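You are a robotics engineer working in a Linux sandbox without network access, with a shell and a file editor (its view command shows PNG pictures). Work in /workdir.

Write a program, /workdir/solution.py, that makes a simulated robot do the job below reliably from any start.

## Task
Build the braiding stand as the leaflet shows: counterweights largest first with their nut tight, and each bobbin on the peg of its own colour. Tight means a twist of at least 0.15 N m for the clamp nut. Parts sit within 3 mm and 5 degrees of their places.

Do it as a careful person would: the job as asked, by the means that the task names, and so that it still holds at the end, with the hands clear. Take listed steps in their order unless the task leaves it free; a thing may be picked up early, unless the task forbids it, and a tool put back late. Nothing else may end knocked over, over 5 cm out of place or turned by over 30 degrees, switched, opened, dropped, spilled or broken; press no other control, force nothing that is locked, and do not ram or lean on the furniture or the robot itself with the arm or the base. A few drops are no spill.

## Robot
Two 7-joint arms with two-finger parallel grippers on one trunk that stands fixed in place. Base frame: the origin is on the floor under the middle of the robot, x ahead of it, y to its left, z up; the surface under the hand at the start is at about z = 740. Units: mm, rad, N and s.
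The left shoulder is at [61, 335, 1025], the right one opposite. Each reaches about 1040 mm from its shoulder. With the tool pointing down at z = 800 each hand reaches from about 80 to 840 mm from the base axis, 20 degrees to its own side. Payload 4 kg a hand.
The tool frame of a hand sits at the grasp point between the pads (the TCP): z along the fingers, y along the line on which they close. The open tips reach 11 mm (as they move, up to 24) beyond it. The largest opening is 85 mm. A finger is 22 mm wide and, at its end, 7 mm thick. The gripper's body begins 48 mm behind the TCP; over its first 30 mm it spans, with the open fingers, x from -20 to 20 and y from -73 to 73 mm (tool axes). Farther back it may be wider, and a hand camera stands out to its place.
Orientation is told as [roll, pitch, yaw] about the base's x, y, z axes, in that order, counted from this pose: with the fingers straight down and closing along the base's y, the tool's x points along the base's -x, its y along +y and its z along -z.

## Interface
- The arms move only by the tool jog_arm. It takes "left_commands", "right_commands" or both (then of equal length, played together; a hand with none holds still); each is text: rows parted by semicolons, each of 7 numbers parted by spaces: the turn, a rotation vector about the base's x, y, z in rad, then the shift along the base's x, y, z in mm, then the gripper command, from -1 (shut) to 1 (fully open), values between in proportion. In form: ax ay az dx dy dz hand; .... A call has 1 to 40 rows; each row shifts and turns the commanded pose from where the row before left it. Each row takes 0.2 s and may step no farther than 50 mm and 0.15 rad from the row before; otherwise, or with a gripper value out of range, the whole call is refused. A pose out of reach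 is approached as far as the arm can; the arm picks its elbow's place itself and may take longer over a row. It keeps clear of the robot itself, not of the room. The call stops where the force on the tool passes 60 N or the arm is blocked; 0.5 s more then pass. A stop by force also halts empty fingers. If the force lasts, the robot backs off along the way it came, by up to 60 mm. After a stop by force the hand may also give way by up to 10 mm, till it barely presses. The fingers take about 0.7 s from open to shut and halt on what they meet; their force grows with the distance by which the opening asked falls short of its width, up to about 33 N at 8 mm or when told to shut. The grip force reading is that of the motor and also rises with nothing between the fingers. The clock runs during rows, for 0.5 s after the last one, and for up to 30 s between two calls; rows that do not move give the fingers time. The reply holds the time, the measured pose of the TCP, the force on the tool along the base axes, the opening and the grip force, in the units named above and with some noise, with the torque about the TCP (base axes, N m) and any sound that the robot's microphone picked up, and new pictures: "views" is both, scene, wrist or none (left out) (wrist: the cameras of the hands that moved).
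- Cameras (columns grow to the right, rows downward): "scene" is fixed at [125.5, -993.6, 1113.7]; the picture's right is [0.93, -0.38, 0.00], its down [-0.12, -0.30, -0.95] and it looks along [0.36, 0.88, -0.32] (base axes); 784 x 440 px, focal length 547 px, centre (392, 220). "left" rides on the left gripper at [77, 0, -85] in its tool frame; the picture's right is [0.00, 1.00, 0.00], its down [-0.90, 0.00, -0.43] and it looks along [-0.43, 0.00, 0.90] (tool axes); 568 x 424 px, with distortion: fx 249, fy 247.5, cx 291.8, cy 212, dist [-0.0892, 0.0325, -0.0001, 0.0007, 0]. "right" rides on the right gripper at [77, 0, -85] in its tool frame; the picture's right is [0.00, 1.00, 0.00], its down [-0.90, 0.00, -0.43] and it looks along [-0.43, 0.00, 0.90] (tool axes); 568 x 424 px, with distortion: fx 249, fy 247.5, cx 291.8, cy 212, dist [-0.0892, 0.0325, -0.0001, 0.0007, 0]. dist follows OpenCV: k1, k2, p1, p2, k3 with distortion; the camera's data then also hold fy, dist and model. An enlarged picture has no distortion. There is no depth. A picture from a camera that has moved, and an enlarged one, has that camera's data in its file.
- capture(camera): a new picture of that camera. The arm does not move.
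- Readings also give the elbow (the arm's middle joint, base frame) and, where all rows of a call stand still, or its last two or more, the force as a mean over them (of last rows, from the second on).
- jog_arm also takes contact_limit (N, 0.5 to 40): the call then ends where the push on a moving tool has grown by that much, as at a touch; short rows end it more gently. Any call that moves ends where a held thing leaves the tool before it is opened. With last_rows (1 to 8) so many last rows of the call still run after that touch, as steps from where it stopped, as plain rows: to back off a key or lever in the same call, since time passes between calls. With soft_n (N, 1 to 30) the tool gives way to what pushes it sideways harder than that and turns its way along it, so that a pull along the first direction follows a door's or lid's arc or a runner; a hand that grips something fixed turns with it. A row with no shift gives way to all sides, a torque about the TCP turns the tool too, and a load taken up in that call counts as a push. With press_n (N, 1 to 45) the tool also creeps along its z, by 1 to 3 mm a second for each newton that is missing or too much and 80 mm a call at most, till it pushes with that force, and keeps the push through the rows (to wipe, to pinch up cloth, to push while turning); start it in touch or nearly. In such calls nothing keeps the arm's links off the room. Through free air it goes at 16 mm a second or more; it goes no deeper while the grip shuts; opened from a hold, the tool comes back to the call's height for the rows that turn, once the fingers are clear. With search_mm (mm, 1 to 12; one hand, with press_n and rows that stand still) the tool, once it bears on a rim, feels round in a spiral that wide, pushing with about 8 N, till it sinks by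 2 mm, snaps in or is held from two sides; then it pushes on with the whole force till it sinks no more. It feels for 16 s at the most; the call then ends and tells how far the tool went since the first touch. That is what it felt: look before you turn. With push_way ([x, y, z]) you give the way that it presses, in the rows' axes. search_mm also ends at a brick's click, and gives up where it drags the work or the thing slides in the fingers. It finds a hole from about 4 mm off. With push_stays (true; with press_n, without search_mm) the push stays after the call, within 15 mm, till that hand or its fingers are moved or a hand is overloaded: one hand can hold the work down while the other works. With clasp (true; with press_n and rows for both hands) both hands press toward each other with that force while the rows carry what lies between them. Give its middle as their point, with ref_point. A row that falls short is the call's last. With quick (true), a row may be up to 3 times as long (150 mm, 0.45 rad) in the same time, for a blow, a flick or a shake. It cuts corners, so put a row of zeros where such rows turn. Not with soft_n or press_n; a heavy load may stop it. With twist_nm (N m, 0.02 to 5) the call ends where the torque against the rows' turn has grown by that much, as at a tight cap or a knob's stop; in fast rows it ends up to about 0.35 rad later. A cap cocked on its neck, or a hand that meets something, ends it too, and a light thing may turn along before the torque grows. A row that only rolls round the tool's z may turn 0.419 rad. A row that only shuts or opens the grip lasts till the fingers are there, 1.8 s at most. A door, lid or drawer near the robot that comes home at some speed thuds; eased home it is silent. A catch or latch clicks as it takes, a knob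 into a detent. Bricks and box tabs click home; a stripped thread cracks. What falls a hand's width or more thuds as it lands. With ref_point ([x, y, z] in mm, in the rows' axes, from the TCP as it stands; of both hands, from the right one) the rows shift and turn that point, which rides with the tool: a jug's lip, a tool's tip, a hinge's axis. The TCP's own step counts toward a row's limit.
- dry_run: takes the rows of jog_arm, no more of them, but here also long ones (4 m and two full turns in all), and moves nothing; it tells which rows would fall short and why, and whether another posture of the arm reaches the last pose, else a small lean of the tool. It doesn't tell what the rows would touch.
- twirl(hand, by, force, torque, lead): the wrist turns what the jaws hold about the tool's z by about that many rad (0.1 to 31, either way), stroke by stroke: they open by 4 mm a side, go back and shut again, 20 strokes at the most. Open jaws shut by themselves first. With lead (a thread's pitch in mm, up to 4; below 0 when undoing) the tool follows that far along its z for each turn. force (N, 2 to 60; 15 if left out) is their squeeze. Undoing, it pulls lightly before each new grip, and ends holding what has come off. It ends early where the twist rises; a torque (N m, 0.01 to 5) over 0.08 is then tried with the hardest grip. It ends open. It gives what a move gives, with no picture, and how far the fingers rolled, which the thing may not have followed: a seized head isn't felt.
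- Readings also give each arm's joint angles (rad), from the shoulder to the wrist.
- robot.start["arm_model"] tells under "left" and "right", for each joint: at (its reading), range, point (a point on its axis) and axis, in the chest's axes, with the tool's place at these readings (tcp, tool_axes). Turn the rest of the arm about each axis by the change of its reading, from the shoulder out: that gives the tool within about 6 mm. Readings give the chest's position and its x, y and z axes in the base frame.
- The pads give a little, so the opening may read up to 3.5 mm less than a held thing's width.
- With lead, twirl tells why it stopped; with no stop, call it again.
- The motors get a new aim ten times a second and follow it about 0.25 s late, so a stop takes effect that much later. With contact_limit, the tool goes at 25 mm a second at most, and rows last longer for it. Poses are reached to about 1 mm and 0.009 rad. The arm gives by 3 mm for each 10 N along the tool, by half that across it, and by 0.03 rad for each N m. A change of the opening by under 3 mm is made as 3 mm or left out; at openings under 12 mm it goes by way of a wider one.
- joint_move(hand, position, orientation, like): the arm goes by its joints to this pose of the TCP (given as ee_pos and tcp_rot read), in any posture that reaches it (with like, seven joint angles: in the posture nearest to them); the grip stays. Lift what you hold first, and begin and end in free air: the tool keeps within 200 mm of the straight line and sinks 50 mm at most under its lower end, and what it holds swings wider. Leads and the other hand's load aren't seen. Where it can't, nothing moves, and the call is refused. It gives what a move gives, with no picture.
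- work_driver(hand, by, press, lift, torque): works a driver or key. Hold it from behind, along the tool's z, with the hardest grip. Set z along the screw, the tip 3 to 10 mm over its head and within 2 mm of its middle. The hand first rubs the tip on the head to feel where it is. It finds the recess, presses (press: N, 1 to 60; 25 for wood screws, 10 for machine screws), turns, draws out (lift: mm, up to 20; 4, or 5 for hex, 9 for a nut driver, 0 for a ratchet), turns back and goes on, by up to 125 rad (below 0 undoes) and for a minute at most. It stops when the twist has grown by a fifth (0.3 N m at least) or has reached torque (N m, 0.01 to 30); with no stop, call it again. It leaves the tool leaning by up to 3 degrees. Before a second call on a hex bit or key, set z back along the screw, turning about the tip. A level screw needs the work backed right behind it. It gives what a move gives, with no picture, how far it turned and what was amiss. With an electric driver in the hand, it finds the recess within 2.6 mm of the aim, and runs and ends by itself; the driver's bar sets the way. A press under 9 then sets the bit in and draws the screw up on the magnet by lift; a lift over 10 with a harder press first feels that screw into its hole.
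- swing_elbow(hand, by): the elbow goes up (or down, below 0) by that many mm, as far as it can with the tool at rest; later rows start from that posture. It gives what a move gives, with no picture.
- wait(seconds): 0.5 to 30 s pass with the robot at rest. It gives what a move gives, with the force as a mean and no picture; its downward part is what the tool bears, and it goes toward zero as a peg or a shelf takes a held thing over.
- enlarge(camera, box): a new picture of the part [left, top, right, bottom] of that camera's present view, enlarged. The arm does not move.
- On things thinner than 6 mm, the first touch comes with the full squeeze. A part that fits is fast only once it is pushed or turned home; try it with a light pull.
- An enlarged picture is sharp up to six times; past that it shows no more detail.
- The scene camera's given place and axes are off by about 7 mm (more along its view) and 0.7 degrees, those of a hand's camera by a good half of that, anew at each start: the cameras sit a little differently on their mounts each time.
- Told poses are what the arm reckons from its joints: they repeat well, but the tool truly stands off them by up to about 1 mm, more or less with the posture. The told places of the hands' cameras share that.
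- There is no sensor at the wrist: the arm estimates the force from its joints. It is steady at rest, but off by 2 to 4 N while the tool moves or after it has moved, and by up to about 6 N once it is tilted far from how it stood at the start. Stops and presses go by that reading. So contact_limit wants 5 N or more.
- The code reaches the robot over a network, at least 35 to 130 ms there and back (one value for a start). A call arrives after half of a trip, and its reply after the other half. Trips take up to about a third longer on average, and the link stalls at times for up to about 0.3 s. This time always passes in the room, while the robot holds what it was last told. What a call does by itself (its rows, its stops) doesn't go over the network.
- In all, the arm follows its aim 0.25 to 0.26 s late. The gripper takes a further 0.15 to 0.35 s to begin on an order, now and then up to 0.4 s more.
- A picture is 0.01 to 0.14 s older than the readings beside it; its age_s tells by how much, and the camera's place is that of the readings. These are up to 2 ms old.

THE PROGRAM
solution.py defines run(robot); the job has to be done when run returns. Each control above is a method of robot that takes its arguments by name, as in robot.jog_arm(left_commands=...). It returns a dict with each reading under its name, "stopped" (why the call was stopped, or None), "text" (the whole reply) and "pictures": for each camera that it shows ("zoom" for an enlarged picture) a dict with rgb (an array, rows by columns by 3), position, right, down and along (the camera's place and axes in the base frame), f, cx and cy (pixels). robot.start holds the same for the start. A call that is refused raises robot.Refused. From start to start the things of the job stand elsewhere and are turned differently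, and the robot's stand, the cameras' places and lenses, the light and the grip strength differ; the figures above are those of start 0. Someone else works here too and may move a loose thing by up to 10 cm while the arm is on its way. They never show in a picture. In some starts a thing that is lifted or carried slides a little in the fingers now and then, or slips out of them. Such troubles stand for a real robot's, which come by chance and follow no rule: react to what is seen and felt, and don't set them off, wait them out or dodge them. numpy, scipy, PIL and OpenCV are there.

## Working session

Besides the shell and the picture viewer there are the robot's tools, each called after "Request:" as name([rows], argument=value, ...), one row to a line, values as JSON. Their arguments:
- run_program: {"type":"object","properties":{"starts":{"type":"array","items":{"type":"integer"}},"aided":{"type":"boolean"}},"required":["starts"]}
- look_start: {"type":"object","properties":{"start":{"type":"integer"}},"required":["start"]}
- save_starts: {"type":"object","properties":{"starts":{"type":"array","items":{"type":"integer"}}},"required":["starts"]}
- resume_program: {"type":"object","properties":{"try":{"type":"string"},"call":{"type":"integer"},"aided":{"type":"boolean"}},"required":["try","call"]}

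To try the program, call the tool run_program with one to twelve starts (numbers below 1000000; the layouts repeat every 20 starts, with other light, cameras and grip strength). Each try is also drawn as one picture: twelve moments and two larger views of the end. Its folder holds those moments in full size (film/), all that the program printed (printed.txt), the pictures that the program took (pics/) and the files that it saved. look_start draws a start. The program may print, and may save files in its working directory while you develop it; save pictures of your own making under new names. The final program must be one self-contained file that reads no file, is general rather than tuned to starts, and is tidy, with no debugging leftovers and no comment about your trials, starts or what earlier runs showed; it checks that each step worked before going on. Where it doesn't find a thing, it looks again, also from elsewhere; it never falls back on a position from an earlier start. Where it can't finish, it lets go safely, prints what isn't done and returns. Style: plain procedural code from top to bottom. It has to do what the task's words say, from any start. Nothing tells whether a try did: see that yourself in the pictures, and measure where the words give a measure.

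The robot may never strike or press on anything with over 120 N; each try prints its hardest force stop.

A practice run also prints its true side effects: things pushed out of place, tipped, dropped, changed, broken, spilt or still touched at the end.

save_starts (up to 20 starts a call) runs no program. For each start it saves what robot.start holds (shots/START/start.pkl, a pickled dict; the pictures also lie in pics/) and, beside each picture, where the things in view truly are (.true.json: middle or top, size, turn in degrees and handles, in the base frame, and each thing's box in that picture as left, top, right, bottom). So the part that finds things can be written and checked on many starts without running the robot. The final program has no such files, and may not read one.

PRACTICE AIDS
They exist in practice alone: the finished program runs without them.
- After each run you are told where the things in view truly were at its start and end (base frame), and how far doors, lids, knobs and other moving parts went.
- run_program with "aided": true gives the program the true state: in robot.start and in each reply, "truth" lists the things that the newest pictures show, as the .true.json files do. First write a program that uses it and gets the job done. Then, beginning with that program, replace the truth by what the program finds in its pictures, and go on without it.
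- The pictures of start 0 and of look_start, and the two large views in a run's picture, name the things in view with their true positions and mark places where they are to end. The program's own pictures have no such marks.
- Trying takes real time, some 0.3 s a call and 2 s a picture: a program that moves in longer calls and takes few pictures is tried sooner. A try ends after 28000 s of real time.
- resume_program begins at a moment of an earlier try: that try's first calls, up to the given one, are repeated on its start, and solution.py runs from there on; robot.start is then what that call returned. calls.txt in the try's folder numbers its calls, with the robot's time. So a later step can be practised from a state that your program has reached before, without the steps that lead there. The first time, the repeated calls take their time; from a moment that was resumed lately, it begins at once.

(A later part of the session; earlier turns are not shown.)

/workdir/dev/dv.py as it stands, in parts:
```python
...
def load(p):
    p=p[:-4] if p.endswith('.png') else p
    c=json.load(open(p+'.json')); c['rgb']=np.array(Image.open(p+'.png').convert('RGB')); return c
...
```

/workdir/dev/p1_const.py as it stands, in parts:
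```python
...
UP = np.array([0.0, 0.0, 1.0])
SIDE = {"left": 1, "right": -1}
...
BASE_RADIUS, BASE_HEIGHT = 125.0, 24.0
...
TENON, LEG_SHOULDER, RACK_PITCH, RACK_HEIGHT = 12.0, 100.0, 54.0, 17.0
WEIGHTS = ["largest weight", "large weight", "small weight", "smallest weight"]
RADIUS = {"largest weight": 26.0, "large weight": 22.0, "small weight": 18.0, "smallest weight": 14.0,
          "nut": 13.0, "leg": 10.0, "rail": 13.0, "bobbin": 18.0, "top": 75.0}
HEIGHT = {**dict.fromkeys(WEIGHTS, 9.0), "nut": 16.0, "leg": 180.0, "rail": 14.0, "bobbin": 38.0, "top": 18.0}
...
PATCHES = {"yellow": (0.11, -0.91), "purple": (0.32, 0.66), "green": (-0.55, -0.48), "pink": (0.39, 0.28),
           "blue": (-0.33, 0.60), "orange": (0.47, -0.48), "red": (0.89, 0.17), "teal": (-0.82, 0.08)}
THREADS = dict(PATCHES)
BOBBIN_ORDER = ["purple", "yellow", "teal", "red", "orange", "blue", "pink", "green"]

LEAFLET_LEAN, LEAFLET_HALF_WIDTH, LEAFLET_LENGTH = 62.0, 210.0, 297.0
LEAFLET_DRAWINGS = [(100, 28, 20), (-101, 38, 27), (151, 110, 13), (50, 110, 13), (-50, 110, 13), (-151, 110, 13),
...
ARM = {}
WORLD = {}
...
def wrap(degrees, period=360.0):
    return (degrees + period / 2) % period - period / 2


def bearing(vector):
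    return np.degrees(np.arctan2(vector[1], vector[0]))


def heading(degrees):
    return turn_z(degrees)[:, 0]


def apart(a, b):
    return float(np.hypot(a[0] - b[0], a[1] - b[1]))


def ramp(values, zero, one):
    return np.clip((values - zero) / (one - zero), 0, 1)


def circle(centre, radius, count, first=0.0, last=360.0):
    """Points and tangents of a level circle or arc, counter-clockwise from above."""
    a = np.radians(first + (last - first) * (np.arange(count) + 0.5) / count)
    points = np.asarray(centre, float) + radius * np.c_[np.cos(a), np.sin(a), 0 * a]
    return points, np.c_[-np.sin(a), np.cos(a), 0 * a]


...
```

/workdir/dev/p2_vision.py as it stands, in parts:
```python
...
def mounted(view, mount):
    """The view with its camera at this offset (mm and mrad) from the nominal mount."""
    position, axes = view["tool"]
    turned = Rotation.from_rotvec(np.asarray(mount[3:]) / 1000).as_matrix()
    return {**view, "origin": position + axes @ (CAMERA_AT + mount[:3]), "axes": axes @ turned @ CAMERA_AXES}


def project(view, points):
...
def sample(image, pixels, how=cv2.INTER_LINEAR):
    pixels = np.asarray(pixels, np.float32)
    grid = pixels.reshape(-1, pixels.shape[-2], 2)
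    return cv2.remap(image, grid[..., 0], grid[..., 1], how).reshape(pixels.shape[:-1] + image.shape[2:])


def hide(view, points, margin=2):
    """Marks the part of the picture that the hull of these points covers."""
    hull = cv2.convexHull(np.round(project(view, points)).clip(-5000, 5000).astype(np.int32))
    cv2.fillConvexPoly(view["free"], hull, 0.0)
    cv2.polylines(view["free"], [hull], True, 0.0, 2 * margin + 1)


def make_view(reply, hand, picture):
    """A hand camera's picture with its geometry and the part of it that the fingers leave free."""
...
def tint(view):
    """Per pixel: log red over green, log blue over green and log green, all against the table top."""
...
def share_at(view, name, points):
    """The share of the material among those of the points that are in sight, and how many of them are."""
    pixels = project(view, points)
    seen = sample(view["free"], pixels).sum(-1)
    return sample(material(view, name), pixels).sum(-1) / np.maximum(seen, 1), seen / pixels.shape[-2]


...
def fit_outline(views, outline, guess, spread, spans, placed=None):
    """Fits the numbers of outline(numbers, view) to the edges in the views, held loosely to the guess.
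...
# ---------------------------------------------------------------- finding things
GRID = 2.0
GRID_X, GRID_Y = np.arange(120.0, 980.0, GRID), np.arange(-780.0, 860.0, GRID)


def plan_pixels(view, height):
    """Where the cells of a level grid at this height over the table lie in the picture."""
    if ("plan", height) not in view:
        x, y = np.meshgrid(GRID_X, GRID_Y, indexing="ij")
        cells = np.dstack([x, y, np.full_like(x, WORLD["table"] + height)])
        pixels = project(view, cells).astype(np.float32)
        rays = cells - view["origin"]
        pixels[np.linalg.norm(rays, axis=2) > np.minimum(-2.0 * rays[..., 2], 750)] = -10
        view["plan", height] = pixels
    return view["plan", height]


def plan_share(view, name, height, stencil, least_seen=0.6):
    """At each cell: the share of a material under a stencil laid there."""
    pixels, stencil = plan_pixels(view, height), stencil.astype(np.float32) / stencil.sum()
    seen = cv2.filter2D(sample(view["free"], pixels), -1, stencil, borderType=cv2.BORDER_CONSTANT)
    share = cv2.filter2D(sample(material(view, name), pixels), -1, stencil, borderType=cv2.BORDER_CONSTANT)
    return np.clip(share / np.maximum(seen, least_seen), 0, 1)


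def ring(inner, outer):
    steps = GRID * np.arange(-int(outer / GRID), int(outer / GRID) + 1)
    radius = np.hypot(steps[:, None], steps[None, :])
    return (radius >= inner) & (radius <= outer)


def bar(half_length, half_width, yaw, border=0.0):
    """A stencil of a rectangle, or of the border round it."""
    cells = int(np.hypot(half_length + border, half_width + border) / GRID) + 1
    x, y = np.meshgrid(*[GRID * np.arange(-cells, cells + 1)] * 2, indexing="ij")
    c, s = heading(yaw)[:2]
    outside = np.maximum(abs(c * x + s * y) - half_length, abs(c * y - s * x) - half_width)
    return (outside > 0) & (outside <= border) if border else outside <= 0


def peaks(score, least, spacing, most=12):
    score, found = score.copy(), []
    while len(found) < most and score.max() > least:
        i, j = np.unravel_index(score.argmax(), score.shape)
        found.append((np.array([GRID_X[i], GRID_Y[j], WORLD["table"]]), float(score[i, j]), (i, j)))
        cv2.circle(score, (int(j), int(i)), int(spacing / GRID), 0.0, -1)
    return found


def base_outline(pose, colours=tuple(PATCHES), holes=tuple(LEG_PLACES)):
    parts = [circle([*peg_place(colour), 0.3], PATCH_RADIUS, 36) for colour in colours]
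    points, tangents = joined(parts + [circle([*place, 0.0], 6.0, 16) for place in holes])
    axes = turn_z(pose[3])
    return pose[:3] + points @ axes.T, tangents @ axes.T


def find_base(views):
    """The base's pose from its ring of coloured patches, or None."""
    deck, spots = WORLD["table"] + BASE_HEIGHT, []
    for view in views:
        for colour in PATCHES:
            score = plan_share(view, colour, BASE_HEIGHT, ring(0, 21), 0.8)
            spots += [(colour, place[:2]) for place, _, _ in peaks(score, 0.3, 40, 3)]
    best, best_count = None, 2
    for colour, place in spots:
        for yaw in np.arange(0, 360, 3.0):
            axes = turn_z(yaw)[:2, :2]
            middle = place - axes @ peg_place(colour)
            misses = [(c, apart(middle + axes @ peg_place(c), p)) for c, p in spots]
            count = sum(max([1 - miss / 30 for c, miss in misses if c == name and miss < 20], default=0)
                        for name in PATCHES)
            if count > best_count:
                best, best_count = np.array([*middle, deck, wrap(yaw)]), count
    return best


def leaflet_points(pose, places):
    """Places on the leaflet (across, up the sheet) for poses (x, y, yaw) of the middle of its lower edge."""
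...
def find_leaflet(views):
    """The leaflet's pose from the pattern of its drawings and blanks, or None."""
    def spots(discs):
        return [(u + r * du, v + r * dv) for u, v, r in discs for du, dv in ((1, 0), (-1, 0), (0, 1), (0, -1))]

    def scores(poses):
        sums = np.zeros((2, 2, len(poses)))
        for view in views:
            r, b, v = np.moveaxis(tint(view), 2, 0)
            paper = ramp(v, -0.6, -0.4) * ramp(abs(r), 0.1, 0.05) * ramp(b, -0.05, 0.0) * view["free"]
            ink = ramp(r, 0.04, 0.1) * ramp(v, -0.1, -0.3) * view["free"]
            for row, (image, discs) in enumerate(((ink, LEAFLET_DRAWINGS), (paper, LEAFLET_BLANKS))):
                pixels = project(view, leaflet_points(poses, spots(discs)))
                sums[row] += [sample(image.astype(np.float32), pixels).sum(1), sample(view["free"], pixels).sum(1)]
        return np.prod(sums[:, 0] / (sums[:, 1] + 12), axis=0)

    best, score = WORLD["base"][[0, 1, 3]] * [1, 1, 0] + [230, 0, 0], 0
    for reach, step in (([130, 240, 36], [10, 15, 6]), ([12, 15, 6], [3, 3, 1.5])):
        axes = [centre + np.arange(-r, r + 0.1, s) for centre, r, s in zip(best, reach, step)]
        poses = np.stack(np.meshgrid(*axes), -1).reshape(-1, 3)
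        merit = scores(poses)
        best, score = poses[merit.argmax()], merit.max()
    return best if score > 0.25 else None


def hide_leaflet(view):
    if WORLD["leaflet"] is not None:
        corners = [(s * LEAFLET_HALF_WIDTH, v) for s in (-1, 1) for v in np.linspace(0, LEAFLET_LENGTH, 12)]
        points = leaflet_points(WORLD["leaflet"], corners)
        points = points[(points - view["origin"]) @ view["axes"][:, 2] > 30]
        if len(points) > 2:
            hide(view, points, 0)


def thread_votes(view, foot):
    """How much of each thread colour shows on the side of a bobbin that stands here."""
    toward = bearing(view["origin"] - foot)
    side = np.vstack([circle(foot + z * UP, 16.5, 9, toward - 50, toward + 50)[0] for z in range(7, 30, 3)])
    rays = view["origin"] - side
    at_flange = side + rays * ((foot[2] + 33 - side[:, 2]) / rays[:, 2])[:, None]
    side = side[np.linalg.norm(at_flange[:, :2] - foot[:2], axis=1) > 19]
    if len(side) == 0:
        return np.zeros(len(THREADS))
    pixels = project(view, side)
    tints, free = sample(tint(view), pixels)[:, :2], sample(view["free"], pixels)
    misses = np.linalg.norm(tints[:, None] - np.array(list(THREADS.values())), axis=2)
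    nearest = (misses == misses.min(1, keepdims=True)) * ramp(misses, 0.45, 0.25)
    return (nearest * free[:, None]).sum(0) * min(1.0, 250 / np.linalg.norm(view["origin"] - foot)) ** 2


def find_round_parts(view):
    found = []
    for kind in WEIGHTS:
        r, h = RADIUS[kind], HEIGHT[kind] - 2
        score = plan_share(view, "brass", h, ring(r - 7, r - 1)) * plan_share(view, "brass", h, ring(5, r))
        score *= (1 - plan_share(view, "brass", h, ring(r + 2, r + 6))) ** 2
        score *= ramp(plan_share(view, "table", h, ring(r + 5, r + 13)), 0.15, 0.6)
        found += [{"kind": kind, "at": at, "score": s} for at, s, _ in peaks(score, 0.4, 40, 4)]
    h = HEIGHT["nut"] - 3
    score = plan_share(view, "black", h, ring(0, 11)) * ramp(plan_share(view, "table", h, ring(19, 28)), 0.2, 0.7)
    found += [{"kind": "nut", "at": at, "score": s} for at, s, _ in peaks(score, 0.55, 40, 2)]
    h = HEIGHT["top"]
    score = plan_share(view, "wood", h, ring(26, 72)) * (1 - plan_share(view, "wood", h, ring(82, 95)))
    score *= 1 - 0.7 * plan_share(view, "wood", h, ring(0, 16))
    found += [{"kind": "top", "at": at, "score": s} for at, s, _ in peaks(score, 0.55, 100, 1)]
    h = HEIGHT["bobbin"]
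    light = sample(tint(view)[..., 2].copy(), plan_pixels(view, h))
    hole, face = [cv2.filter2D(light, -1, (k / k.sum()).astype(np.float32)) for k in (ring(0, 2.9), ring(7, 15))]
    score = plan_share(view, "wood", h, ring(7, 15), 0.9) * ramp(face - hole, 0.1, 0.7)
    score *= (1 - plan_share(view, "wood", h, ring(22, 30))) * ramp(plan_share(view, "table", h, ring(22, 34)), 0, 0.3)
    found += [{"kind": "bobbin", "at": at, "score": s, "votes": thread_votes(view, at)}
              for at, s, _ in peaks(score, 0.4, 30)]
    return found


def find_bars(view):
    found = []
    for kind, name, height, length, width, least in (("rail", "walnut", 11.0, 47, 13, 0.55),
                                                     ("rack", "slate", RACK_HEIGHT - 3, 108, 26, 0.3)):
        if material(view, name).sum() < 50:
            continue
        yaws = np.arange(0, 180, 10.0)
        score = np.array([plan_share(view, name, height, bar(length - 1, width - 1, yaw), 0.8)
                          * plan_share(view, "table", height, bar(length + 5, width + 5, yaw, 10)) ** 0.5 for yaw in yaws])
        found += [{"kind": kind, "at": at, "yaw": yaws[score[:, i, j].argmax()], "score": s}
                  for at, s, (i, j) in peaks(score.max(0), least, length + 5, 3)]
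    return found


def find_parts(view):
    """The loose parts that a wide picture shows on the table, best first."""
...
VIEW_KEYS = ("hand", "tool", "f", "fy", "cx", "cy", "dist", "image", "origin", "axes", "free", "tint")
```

View /tmp/a.png

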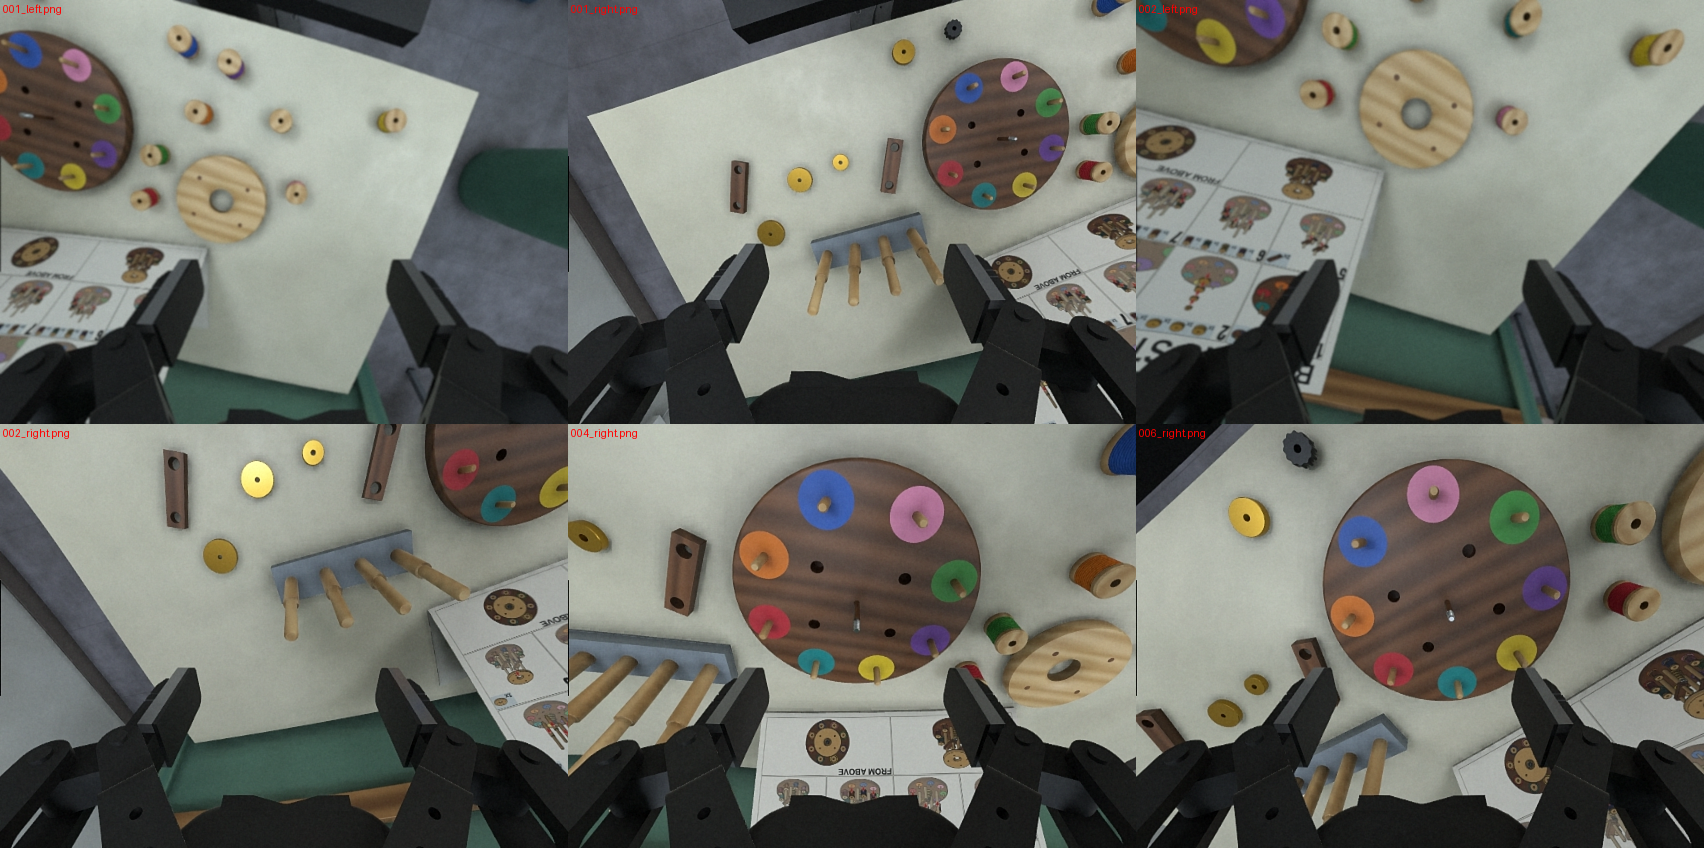

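View /tmp/b.png

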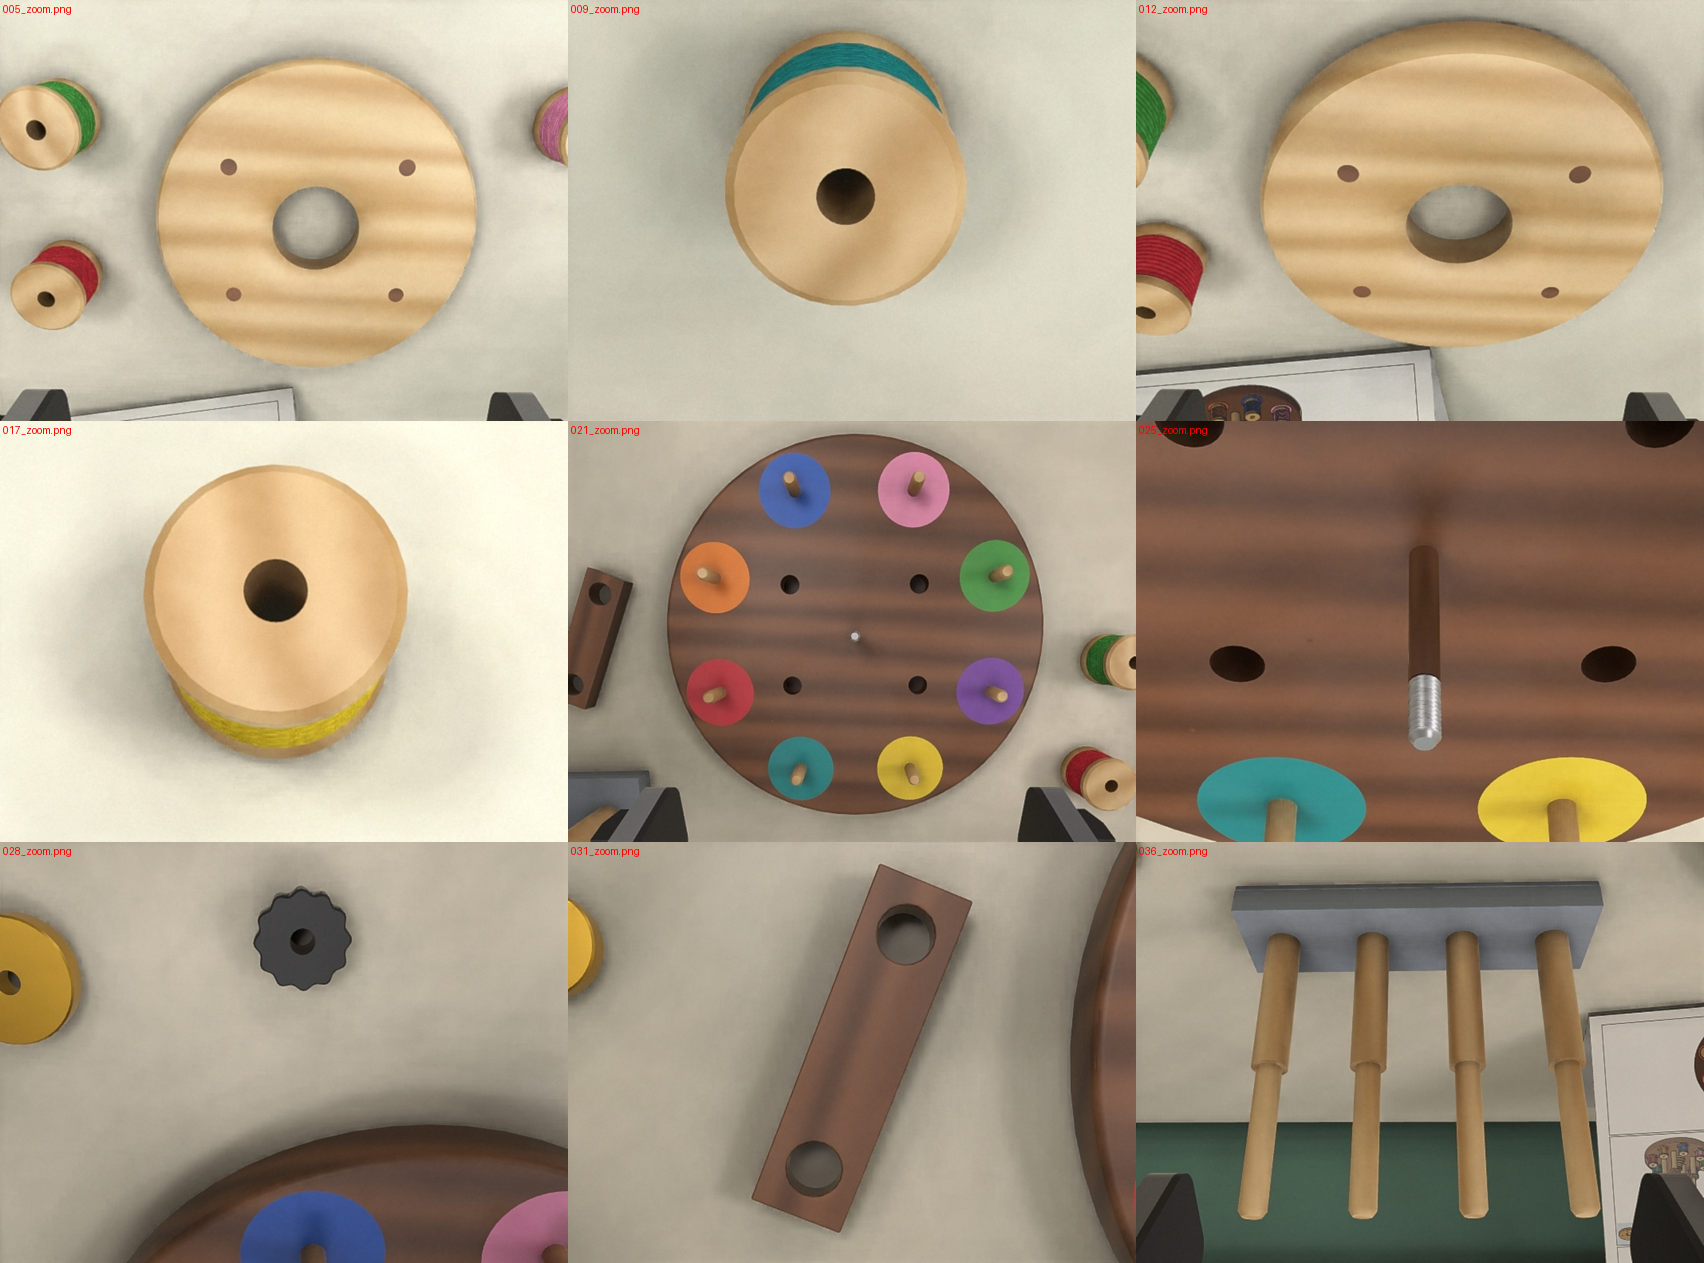

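```bash
cd /workdir && cat > dev/tcal.py <<'EOF'
import pickle,glob,sys,time
exec(open('dev/p1_const.py').read()+open('dev/p2_vision.py').read())
np.set_printoptions(precision=2,suppress=True,linewidth=200)
OUT={}
for f in sorted(glob.glob('runs/007_start*/log.pkl')):
    L=pickle.load(open(f,'rb'))
    th=list({(t['name'],tuple(t['centre'])):t for r in L for t in r.get('truth',[])}.values())
    for h in SIDE: ARM[h]={'mount':np.zeros(6),'calibrated':False}
    WORLD.update(table=740.,leaflet=None)
    vs=[make_view(r,h,r['pictures'][h]) for r in L if r['tag'] in('s1','s2') for h in SIDE]
    b=find_base(vs[:2]); tb=[t for t in th if 'base' in t['name']][0]
    for h in SIDE:
        t0=time.time()
        cs=[make_view(r,h,r['pictures'][h]) for r in L if r['tag']=='c'+h]
        n,e,s=fit_outline(cs,lambda n,v:base_outline(n[:4]),[*b,0,0,0,0,0,0],[15,15,1.5,5,3,3,3,7,7,7],(14,9,6,4,2.5),lambda n,v:mounted(v,n[4:]))
        print(f[5:16],h[0],n[:2]-tb['centre'][:2],'%.1f %.1f'%(n[2],wrap(n[3]-tb['yaw']-90)),n[4:],'%.2f %.2f t%.1f'%(e,s,time.time()-t0), 'd %.0f'%apart(n,[60,335*SIDE[h]]))
        OUT[f,h]=n
pickle.dump(OUT,open('/tmp/cal.pkl','wb'))
EOF
python3 dev/tcal.py
```

```text
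007_start20 l [0.35 0.01] 763.4 0.0 [-3.1  -0.81  7.62  5.49  1.37  1.34] 0.97 0.99 t0.7 d 567
007_start20 r [ 0.22 -0.2 ] 763.8 -1.0 [-5.57  2.45  0.33 -3.88 -5.33 13.82] 0.96 0.98 t0.8 d 455
007_start21 l [-0.59 -0.27] 763.2 0.6 [ 1.76 -4.09 -1.3   0.5   2.48 -7.45] 0.97 0.99 t0.6 d 557
007_start21 r [-0.37 -0.15] 764.4 -0.4 [ 1.31  5.13  2.47 -3.27  2.6   9.77] 0.97 0.97 t0.6 d 518
007_start22 l [-0.1  -0.05] 764.5 -2.0 [-2.04  4.18  5.76 -7.72  6.58 25.35] 0.94 0.97 t1.3 d 675
007_start22 r [-2.05 -2.75] 764.6 -0.8 [ 2.16  1.67  1.04  6.21 -0.06 20.28] 0.95 0.97 t0.7 d 572
007_start23 l [-0.51 -0.09] 763.6 0.3 [ 0.41 -3.16  0.46  9.27  1.91 -4.41] 0.97 0.98 t0.6 d 633
007_start23 r [-0.61  0.7 ] 764.4 0.9 [ 5.35 -2.34 -5.12  1.21 -2.08 -5.58] 0.97 0.98 t0.6 d 522
007_start24 l [-0.08 -0.45] 763.9 -0.3 [-3.8   1.52  7.94  1.36  1.48 -1.02] 0.98 0.97 t0.7 d 587
007_start24 r [-0.13 -0.01] 762.6 0.0 [ 4.58  1.65 -2.65  0.54  4.87 -2.32] 0.98 0.97 t0.7 d 520
007_start25 l [ 0.15 -0.14] 762.7 -1.0 [-4.63  1.55  3.23  6.68 -1.85  8.3 ] 0.97 0.99 t0.6 d 542
007_start25 r [0.37 0.42] 763.1 -0.2 [ 2.2  -4.52 -4.23  4.93 -0.24 -4.7 ] 0.97 0.98 t0.7 d 538
007_start26 l [-0.   -0.65] 764.9 -1.1 [-1.5   2.1  -4.48  5.28  3.5  13.14] 0.91 0.98 t0.8 d 542
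007_start26 r [0.36 0.46] 766.7 -1.3 [ 2.15  3.57 -1.96  1.87  8.86 15.78] 0.85 0.98 t1.3 d 623
007_start27 l [-0.13  0.22] 763.4 -0.9 [ 0.47  2.87  3.89  3.21 -4.04 10.41] 0.96 0.98 t0.6 d 606
007_start27 r [-1.16  0.05] 763.7 -1.0 [-1.01  4.7  -7.   -1.55  1.1   3.29] 0.96 0.98 t0.7 d 501
007_start28 l [-0.29  0.05] 764.5 0.1 [-4.37 -0.95  4.45 -2.38 -0.48 -3.34] 0.97 0.98 t0.7 d 638
007_start28 r [-0.3   0.19] 764.1 -0.1 [-1.67 -0.24 -3.17  7.05 11.5   0.71] 0.97 0.98 t0.6 d 541
007_start29 l [ 0.07 -0.48] 762.7 0.0 [-1.81  1.9   6.21  4.3   8.01  5.07] 0.97 0.96 t0.7 d 513
007_start29 r [-0.14 -0.62] 764.1 0.4 [ 1.06  1.66 -1.17  3.01  1.45 -3.06] 0.97 0.98 t0.6 d 610
007_start30 l [-0.97 -0.39] 764.8 -0.1 [-0.16  2.22 -3.99 -0.69  3.93  7.06] 0.97 0.97 t0.6 d 711
007_start30 r [-0.03 -0.15] 763.6 -0.1 [ 5.38 -1.15 -1.39  2.05  7.01  3.9 ] 0.97 0.97 t0.6 d 696
007_start31 l [ 0.23 -0.2 ] 762.8 -0.7 [ 1.8   1.65 -1.61 -3.44  5.92  9.11] 0.97 0.98 t0.6 d 574
007_start31 r [-0.83 -0.41] 764.5 -0.3 [-1.8  -4.74  0.08 -4.24  1.09 -1.69] 0.96 0.97 t0.7 d 502
```

```bash
cd /workdir && sed -i "s/if r\['tag'\]=='c'+h\]/if r['tag'] in ('c'+h,'s1','s2')]/" dev/tcal.py && python3 dev/tcal.py
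```

```text
007_start20 l [0.33 0.02] 763.5 0.0 [-2.96 -0.85  7.56  5.41  0.82  0.95] 0.97 0.83 t0.9 d 567
007_start20 r [ 0.26 -0.18] 765.3 -0.1 [-5.94  1.13 -1.24 -4.07 -5.16 -3.11] 0.96 0.87 t1.0 d 455
007_start21 l [-0.57 -0.24] 763.2 0.2 [ 2.09 -3.01 -1.26  2.07  1.32  0.19] 0.96 0.86 t0.9 d 557
007_start21 r [-0.36 -0.17] 764.4 0.2 [ 1.21  4.34  2.38 -3.19  3.18  0.54] 0.97 0.87 t0.9 d 518
007_start22 l [-0.18 -0.23] 764.6 -0.0 [ -0.99   1.81   6.14  -4.85   3.43 -10.  ] 0.88 0.82 t1.2 d 675
007_start22 r [-1.79 -2.51] 766.3 -0.0 [ 1.    0.83 -0.94  6.56  2.71  6.62] 0.95 0.84 t1.2 d 573
007_start23 l [-0.51 -0.09] 763.5 0.2 [ 1.08 -2.97  0.82  9.7  -0.8  -3.46] 0.97 0.84 t0.9 d 633
007_start23 r [-0.64  0.7 ] 764.5 0.4 [ 5.59 -1.44 -5.21  1.51 -2.9   3.56] 0.97 0.87 t1.1 d 522
007_start24 l [-0.09 -0.45] 764.0 0.0 [-4.05  0.75  7.66  0.08  2.64 -6.51] 0.97 0.83 t1.0 d 587
007_start24 r [-0.12 -0.01] 762.5 0.0 [ 4.54  1.6  -2.52  0.42  5.01 -2.65] 0.97 0.88 t0.9 d 520
007_start25 l [ 0.13 -0.13] 762.8 -0.3 [-4.58  0.5   3.19  6.63 -2.05 -4.34] 0.96 0.86 t1.0 d 542
007_start25 r [0.37 0.41] 763.3 -0.5 [ 1.4  -4.05 -4.81  5.42  3.12 -0.84] 0.97 0.88 t1.0 d 538
007_start26 l [-0.02 -0.61] 764.9 -0.6 [-0.67  2.51 -4.29  9.56  0.29  5.39] 0.91 0.86 t1.2 d 542
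007_start26 r [0.38 0.44] 766.5 -0.3 [ 2.05  0.13 -1.86 -5.15  9.52 -2.95] 0.84 0.86 t1.3 d 623
007_start27 l [-0.16  0.2 ] 763.4 -0.4 [ 0.89  1.86  4.08  2.76 -5.68  0.14] 0.96 0.84 t0.9 d 606
007_start27 r [-0.99  0.58] 763.4 -0.4 [-1.38  4.91 -6.82  0.27  2.31 -6.25] 0.96 0.88 t1.4 d 502
007_start28 l [-0.28  0.06] 764.5 -0.1 [-4.12 -0.99  4.55 -3.43 -1.52 -0.75] 0.96 0.83 t1.1 d 638
007_start28 r [-0.31  0.19] 764.2 0.1 [-1.34 -0.11 -3.16  8.83 10.25 -2.82] 0.96 0.86 t1.0 d 541
007_start29 l [ 0.05 -0.46] 762.9 -0.0 [-1.91  2.26  5.92  5.5   8.52  5.81] 0.97 0.85 t0.9 d 513
007_start29 r [-0.15 -0.6 ] 763.9 0.0 [ 1.85  1.57 -0.55  0.76 -1.89  2.36] 0.96 0.85 t0.9 d 610
007_start30 l [-0.96 -0.39] 764.6 0.0 [ 0.19  1.57 -3.68 -2.51  2.5   4.93] 0.95 0.88 t0.9 d 711
007_start30 r [-0.03 -0.15] 763.7 -0.0 [ 5.19 -1.19 -1.58  2.24  7.81  3.09] 0.97 0.89 t0.9 d 696
007_start31 l [ 0.22 -0.18] 762.9 -0.3 [ 1.77  1.61 -1.75 -1.47  6.12  3.34] 0.96 0.86 t1.0 d 574
007_start31 r [-0.86 -0.8 ] 765.6 -0.3 [-2.3  -4.87 -1.24 -3.24  2.59 -1.86] 0.95 0.87 t1.1 d 502
```

```bash
cd /workdir && python3 - <<'EOF'
import re
s=open('dev/p2_vision.py').read()
s=s.replace('''GRID = 2.0
GRID_X, GRID_Y = np.arange(120.0, 980.0, GRID), np.arange(-780.0, 860.0, GRID)


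def plan_pixels(view, height):
    """Where the cells of a level grid at this height over the table lie in the picture."""
    if ("plan", height) not in view:
        x, y = np.meshgrid(GRID_X, GRID_Y, indexing="ij")
        cells = np.dstack([x, y, np.full_like(x, WORLD["table"] + height)])
        pixels = project(view, cells).astype(np.float32)
        rays = cells - view["origin"]
        pixels[np.linalg.norm(rays, axis=2) > np.minimum(-2.0 * rays[..., 2], 750)] = -10
        view["plan", height] = pixels
    return view["plan", height]
''','''def with_grid(view):
    """A copy of the view with a level grid over the part of the table that it shows, and the leaflet hidden."""
    view = {key: view[key] for key in VIEW_KEYS}
    view["free"] = view["free"].copy()
    if WORLD["leaflet"] is not None:
        corners = [(s * LEAFLET_HALF_WIDTH, v) for s in (-1, 1) for v in np.linspace(0, LEAFLET_LENGTH, 12)]
        points = leaflet_points(WORLD["leaflet"], corners)
        points = points[(points - view["origin"]) @ view["axes"][:, 2] > 30]
        if len(points) > 2:
            hide(view, points, 0)
    view["grid"] = np.stack(np.meshgrid(np.arange(120, 1000, 20.0), np.arange(-820, 900, 20.0), indexing="ij"), -1)
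    shown = view["grid"][sample(view["free"], grid_pixels(view, 20)) > 0]
    shown = shown if len(shown) else view["origin"][None, :2]
    spans = [np.arange(low - 50, high + 50, GRID) for low, high in zip(shown.min(0), shown.max(0))]
    view["grid"] = np.stack(np.meshgrid(*spans, indexing="ij"), -1)
    return view


def grid_pixels(view, height):
    cells = np.dstack([view["grid"], np.full(view["grid"].shape[:2], WORLD["table"] + height)])
    pixels, rays = project(view, cells).astype(np.float32), cells - view["origin"]
    pixels[np.linalg.norm(rays, axis=2) > np.minimum(-2.0 * rays[..., 2], 750)] = -10
    return pixels


def plan_pixels(view, height):
    """Where the cells of the grid, at this height over the table, lie in the picture."""
    if ("plan", height) not in view:
        view["plan", height] = grid_pixels(view, height)
    return view["plan", height]
''')
s=s.replace('''def peaks(score, least, spacing, most=12):''','''def peaks(view, score, least, spacing, most=12):''')
s=s.replace('''found.append((np.array([GRID_X[i], GRID_Y[j], WORLD["table"]]), float(score[i, j]), (i, j)))''','''found.append((np.array([*view["grid"][i, j], WORLD["table"]]), float(score[i, j])))''')
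s=s.replace('''    for view in views:
        for colour in PATCHES:
            score = plan_share(view, colour, BASE_HEIGHT, ring(0, 21), 0.8)
            spots += [(colour, place[:2]) for place, _, _ in peaks(score, 0.3, 40, 3)]''','''    for view in map(with_grid, views):
        for colour in PATCHES:
            score = plan_share(view, colour, BASE_HEIGHT, ring(0, 21), 0.8)
            spots += [(colour, place[:2]) for place, _ in peaks(view, score, 0.3, 40, 3)]''')
a=s.index('def hide_leaflet'); b=s.index('def thread_votes')
s=s[:a]+s[b:]
a=s.index('def bar('); b=s.index('def peaks')
s=s[:a]+s[b:]
a=s.index('def find_round_parts')
s=s[:a]+'''def find_round_parts(view):
    found = []
    for kind in WEIGHTS:
        r, h = RADIUS[kind], HEIGHT[kind] - 2
        score = plan_share(view, "brass", h, ring(r - 7, r - 1)) * plan_share(view, "brass", h, ring(5, r))
        score *= (1 - plan_share(view, "brass", h, ring(r + 2, r + 6))) ** 2
        score *= ramp(plan_share(view, "table", h, ring(r + 5, r + 13)), 0.15, 0.6)
        found += [{"kind": kind, "at": at, "score": s} for at, s in peaks(view, score, 0.4, 40, 4)]
    h = HEIGHT["nut"] - 3
    score = plan_share(view, "black", h, ring(0, 11)) * (1 - plan_share(view, "black", h, ring(18, 26))) ** 2
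    score *= ramp(plan_share(view, "table", h, ring(19, 28)), 0.3, 0.75)
    found += [{"kind": "nut", "at": at, "score": s} for at, s in peaks(view, score, 0.5, 40, 2)]
    h = HEIGHT["top"]
    score = plan_share(view, "wood", h, ring(26, 72)) * (1 - plan_share(view, "wood", h, ring(82, 95)))
    score *= (1 - 0.7 * plan_share(view, "wood", h, ring(0, 16))) * (1 - plan_share(view, "walnut", h, ring(26, 72)))
    found += [{"kind": "top", "at": at, "score": s} for at, s in peaks(view, score, 0.55, 100, 1)]
    h = HEIGHT["bobbin"]
    light = sample(tint(view)[..., 2].copy(), plan_pixels(view, h))
    hole, face = [cv2.filter2D(light, -1, (k / k.sum()).astype(np.float32)) for k in (ring(0, 2.9), ring(7, 15))]
    score = plan_share(view, "wood", h, ring(7, 15), 0.9) * ramp(face - hole, 0.1, 0.7)
    score *= (1 - plan_share(view, "wood", h, ring(22, 30))) * ramp(plan_share(view, "table", h, ring(22, 34)), 0, 0.3)
    return found + [{"kind": "bobbin", "at": at, "score": s, "votes": thread_votes(view, at)}
                    for at, s in peaks(view, score, 0.4, 30)]


def patch(x_from, x_to, y_from, y_to, z, spacing):
    """Points that fill a level rectangle."""
    return np.array([(x, y, z) for x in np.linspace(x_from, x_to, 2 + int((x_to - x_from) / spacing))
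                     for y in np.linspace(y_from, y_to, 2 + int((y_to - y_from) / spacing))])


def placed_at(poses, points):
    """Points given in a thing's own axes, for each of its poses (x, y, yaw) on the table."""
    poses = np.asarray(poses, float)[..., None, :]
    c, s = np.cos(np.radians(poses[..., 2])), np.sin(np.radians(poses[..., 2]))
    x, y = poses[..., 0] + c * points[:, 0] - s * points[:, 1], poses[..., 1] + s * points[:, 0] + c * points[:, 1]
    return np.stack([x, y, np.broadcast_to(WORLD["table"] + points[:, 2], x.shape)], -1)


def best_pose(merit, guess, stages):
    """The pose with the highest merit on ever finer lattices round the guess, and that merit."""
    for reach, step in stages:
        axes = [centre + np.arange(-r, r + 0.01, s) for centre, r, s in zip(guess, reach, step)]
        poses = np.stack(np.meshgrid(*axes), -1).reshape(-1, len(guess))
        merits = merit(poses)
        guess = poses[merits.argmax()]
    return guess, float(merits.max())


def rail_merit(view, poses):
    def share(name, *rectangles):
        points = np.vstack([patch(*rectangle, 11, 9) for rectangle in rectangles])
        value, seen = share_at(view, name, placed_at(poses, points))
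        return value * ramp(seen, 0.3, 0.7)

    sides = [share("table", (-40, 40, y, y + 5)) for y in (-26, 21)]
    ends = [share("table", (x, x + 5, -10, 10)) for x in (-59, 54)]
    body = share("walnut", (-20, 20, -10, 10), (-45, 45, -11, -10), (-45, 45, 10, 11))
    return body * np.sqrt(sides[0] * sides[1]) * (0.5 + 0.25 * (ends[0] + ends[1]))


def rack_merit(view, poses):
    def share(name, points):
        value, seen = share_at(view, name, placed_at(poses, points))
        return value * ramp(seen, 0.2, 0.6)

    rims = np.vstack([patch(-102, 102, y, y + 6, RACK_HEIGHT, 14) for y in (-22, 16)])
    sides = [share("table", patch(-100, 100, y, y + 4, 8, 20)) for y in (-44, 40)]
    legs = np.array([(RACK_PITCH * (slot - 1.5), 0, z) for slot in range(4) for z in range(30, 185, 20)])
    return np.sqrt(share("slate", rims) * np.sqrt(sides[0] * sides[1])) * share("wood", legs)


def find_bars(view):
    found = []
    for kind, name, height, radius, merit, reach in (("rail", "walnut", 11, 11, rail_merit, 24),
                                                     ("rack", "slate", RACK_HEIGHT, 22, rack_merit, 84)):
        score = plan_share(view, name, height, ring(0, radius))
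        score *= ramp(plan_share(view, "table", height, ring(2 * radius, 3 * radius)), 0.2, 0.55)
        for at, _ in peaks(view, score, 0.4, 2 * reach + 20, 6):
            starts = [[*(at + along * heading(yaw) + across * heading(yaw + 90))[:2], yaw] for yaw in range(0, 180, 6)
                      for along in np.linspace(-reach, reach, 15) for across in (-radius / 3, 0, radius / 3)]
            pose, s = best_pose(lambda poses: merit(view, poses), starts[merit(view, starts).argmax()],
                                [([8, 8, 6], [2, 2, 2])])
            if s > 0.45:
                found.append({"kind": kind, "at": np.array([*pose[:2], WORLD["table"]]), "yaw": pose[2], "score": s})
    return found


def find_parts(view):
    """The loose parts that a wide picture shows on the table, best first."""
    view, found = with_grid(view), []
    for part in sorted(find_round_parts(view) + find_bars(view), key=lambda part: -part["score"]):
        if apart(part["at"], WORLD["base"]) > BASE_RADIUS + 5 and all(apart(part["at"], o["at"]) > 22 for o in found):
            found.append(part)
    return found


'''
s=s.replace('''    best, score = WORLD["base"][[0, 1, 3]] * [1, 1, 0] + [230, 0, 0], 0
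    for reach, step in (([130, 240, 36], [10, 15, 6]), ([12, 15, 6], [3, 3, 1.5])):
        axes = [centre + np.arange(-r, r + 0.1, s) for centre, r, s in zip(best, reach, step)]
        poses = np.stack(np.meshgrid(*axes), -1).reshape(-1, 3)
        merit = scores(poses)
        best, score = poses[merit.argmax()], merit.max()
    return best if score > 0.25 else None''','''    pose, score = best_pose(scores, [WORLD["base"][0] + 230, WORLD["base"][1], 0],
                            [([130, 240, 36], [10, 15, 6]), ([12, 15, 6], [3, 3, 1.5])])
    return pose if score > 0.25 else None''')
s=s.replace('''    view = {key: view[key] for key in VIEW_KEYS}
    view["free"] = view["free"].copy()''','''    view = {key: value for key, value in view.items() if key not in PATCHES and key not in MATERIALS}
    view["free"] = view["free"].copy()''')
open('dev/p2_vision.py','w').write(s)
s=open('dev/p1_const.py').read()
s=s.replace('THREADS = dict(PATCHES)\n','THREADS = dict(PATCHES)\nMATERIALS = ("table", "wood", "brass", "walnut", "slate", "black")\nGRID = 2.0\n')
open('dev/p1_const.py','w').write(s)
EOF
cat > dev/tdet.py <<'EOF'
import pickle,glob,sys,time
exec(open('dev/p1_const.py').read()+open('dev/p2_vision.py').read())
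np.set_printoptions(precision=2,suppress=True,linewidth=200)
CAL=pickle.load(open('/tmp/cal.pkl','rb'))
TH=[]
for f in sorted(glob.glob('runs/007_start*/log.pkl')):
    L=pickle.load(open(f,'rb'))
    th=list({(t['name'],tuple(t['centre'])):t for r in L for t in r.get('truth',[])}.values())
    for h in SIDE: ARM[h]={'mount':CAL[f,h][4:],'calibrated':True}
    WORLD.update(table=740.,leaflet=None,base=CAL[f,'left'][:4])
    vs=[make_view(r,h,r['pictures'][h]) for r in L if r['tag'] in('s1','s2') for h in SIDE]
    cs=[make_view(r,h,r['pictures'][h]) for r in L for h in SIDE if r['tag']=='c'+h]
    lf=find_leaflet(vs+cs[:1]+cs[4:5]); WORLD['leaflet']=lf; t2=time.time()
    parts=[]
    for v in vs+cs:
        for p in find_parts(v):
            if p['kind']=='bobbin':
                foot=p['at']; toward=bearing(v['origin']-foot)
                side = np.vstack([circle(foot + z * UP, 16.5, 9, toward - 40, toward + 40)[0] for z in range(8, 28, 3)])
                rays = v["origin"] - side
                af = side + rays * ((foot[2] + 33 - side[:, 2]) / rays[:, 2])[:, None]
                side = side[np.linalg.norm(af[:, :2] - foot[:2], axis=1) > 20]
                if len(side)>15 and sample(v['free'],project(v,side)).min()>0: TH.append((f[14:16],*foot[:2],*np.median(sample(tint(v),project(v,side)),0)))
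            o=[o for o in parts if apart(o['at'],p['at'])<20]
            if o:
                o[0]['n'].append(p['kind'][:7]*(p['kind']!=o[0]['kind'])+'%d'%(p['score']*9.99))
                if 'votes' in p and 'votes' in o[0]: o[0]['votes']=o[0]['votes']+p['votes']
            else: p['n']=['%d'%(p['score']*9.99)]; parts.append(p)
    out=[]
    for p in sorted(parts,key=lambda p:p['kind']):
        d=min(apart(t['centre'],p['at']) for t in th)
        k=p['kind'].replace(' weight','')
        if 'votes' in p: o=np.argsort(-p['votes']); k=list(THREADS)[o[0]]+'%d/%d'%(p['votes'][o[0]],p['votes'][o[1]])
        out.append(k+':'+''.join(p['n'])+(' e%d'%d if 4<d<20 else '')+(' ?%d,%d'%tuple(p['at'][:2]) if d>=20 and p['kind'] not in('nut','top','bobbin','rack') else ''))
    print(f[14:16],len(parts),'|'.join(out),'t %.1f'%((time.time()-t2)/12))
pickle.dump(TH,open('/tmp/th.pkl','wb'))
EOF
python3 dev/tdet.py; python3 - <<'EOF'
import pickle,numpy as np,cv2
TH=pickle.load(open('/tmp/th.pkl','rb'))
im=np.full((700,700,3),255,np.uint8)
for k in np.arange(-1.5,1.6,0.5):
    p=int(350+k*220); cv2.line(im,(p,0),(p,700),(220,220,220)); cv2.line(im,(0,p),(700,p),(220,220,220)); cv2.putText(im,'%.1f'%k,(p,12),0,0.4,(0,0,0)); cv2.putText(im,'%.1f'%k,(0,p),0,0.4,(0,0,0))
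for t in TH:
    r,b,v=t[3:]; c=np.exp([b+v,v,r+v])*230
    cv2.circle(im,(int(350+r*220),int(350+b*220)),3,tuple(float(min(x,255)) for x in c),-1)
cv2.imwrite('/tmp/a.png',im)
EOF
```

```text
20 17 teal7/0:99|purple25/13:99|blue85/4:9949|yellow31/0:99|orange36/0:896|red134/31:899999999|green276/5:88989999879|pink23/0:89|large:99largest6smalles5smalles4small w6|largest:99|nut:9999799|rack:77|rail:99|rail:979899|small:9899988|smallest:89small w667778|top:99889 t 0.9
21 20 pink2/1:9|teal2/0:9|pink0/0:9|green19/0:99|purple22/13:99|red118/21:9498979|orange58/0:9895996|yellow31/8:98small w59small w7|large:99|largest:98smalles49898|nut:55|nut:5|nut:9|rack:78|rack:6|rail:99|rail:9|small:9smalles7676|smallest:9small w786|top:99895879 t 0.8
22 19 pink0/0:9|blue140/14:9977894|teal7/0:9|purple239/57:9999999949|green29/0:99|orange67/0:999999|yellow35/1:89|red119/15:779744599|large:9988887997|largest:98888897|nut:9|nut:5|nut:5|rack:77|rail:99998799|rail:9|small:8|smallest:9987997|top:896677 t 0.8
23 21 yellow0/0:9|pink21/0:99|blue209/12:989999999|purple94/21:999999|green185/2:9999899|red130/13:97969979|orange74/0:9999995|yellow4/2:9small w4small w6|orange0/0:4|large:9|largest:99|nut:979979|nut:6|rack:775|rack:6 e18|rail:97|rail:9997969|small:898887|smallest:9555|top:79|top:5 t 0.8
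24 23 blue39/4:997|yellow0/0:99|pink35/0:99|purple25/13:99|green247/2:9999899996|orange10/0:99|red81/16:99999|yellow36/0:99|large:89|largest:97large w88|nut:999978|nut:5|nut:5|nut:5|rack:7|rack:4|rail:99|rail:999968|rail:5 ?581,-264|small:889787|smallest:8|top:99578|top:5 t 0.9
25 19 blue38/4:999|pink8/7:9|yellow0/0:9|pink34/0:99|teal19/0:99|green52/1:997|yellow19/5:99|orange46/0:99989|large:99largest7smalles5757|largest:9788|nut:5|nut:99|rack:78|rail:9749898|rail:89 e5|small:9|smallest:89|smallest:4 ?322,-254|top:9989669 t 0.9
26 17 purple89/31:99999|yellow0/0:9|pink166/6:999999|orange85/0:99989776|pink3/0:8|yellow24/3:79|green42/1:7789|red25/2:69|large:9|largest:799778695|nut:57|rack:47|rail:99|rail:9|small:89large w8smalles5smalles7smalles587|smallest:78888897|top:99698878 t 0.9
27 22 pink3/0:9|teal62/0:99999|pink12/0:9|yellow0/0:9|green17/0:99|red70/13:99999|yellow16/5:99small w5|orange35/0:89|large:8|largest:89555|nut:9|nut:5|rack:77|rack:5 e11|rail:89999995|rail:79|rail:5 ?458,-311|rail:555 ?461,-524|small:9999887|smallest:777777|smallest:5 ?482,-424|top:9999999989 t 0.9
28 19 yellow0/0:9|green1/0:9|pink24/12:99|yellow17/0:96|red144/22:98999949|orange74/0:9947999|teal33/0:896|pink33/0:89|large:896868|largest:89|nut:9999999|nut:5|rack:78|rack:6|rail:9|rail:979898|small:8|smallest:887577|top:9989869 t 1.3
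29 19 blue189/8:9999999|orange6/0:95|pink33/0:99|teal80/3:9998979|red24/7:999|purple11/5:9|yellow34/1:99|green15/0:9|large:99|largest:99|nut:96|nut:5|rack:68|rail:999979|rail:994|rail:4 ?511,-238|small:89|smallest:88999897|top:99667879 t 0.9
30 19 teal15/0:979|pink36/0:99|blue28/0:99|purple8/7:99|green28/0:99|pink4/1:99|orange9/0:97|yellow68/10:97smalles5smalles699smalles59|large:8977876 e5|large:4largest9 e7|nut:99959999|rack:77|rail:997|rail:69989994 e8|rail:4 ?642,-201|rail:5 ?585,-304|small:89|smallest:89|top:898989 t 1.0
31 20 orange4/0:99|blue127/6:99999|pink68/1:996|green10/0:9|red4/3:994|yellow58/8:999small w59|pink19/15:99|teal143/2:8999999679|yellow0/0:4|largest:899|nut:96777|nut:5|rack:78|rack:4 e17|rail:9|rail:96666|rail:4 ?392,-359|small:9large w8777787|smallest:5large w9large w8large w8large w845large w8large w8 e13|top:89 t 0.9
```

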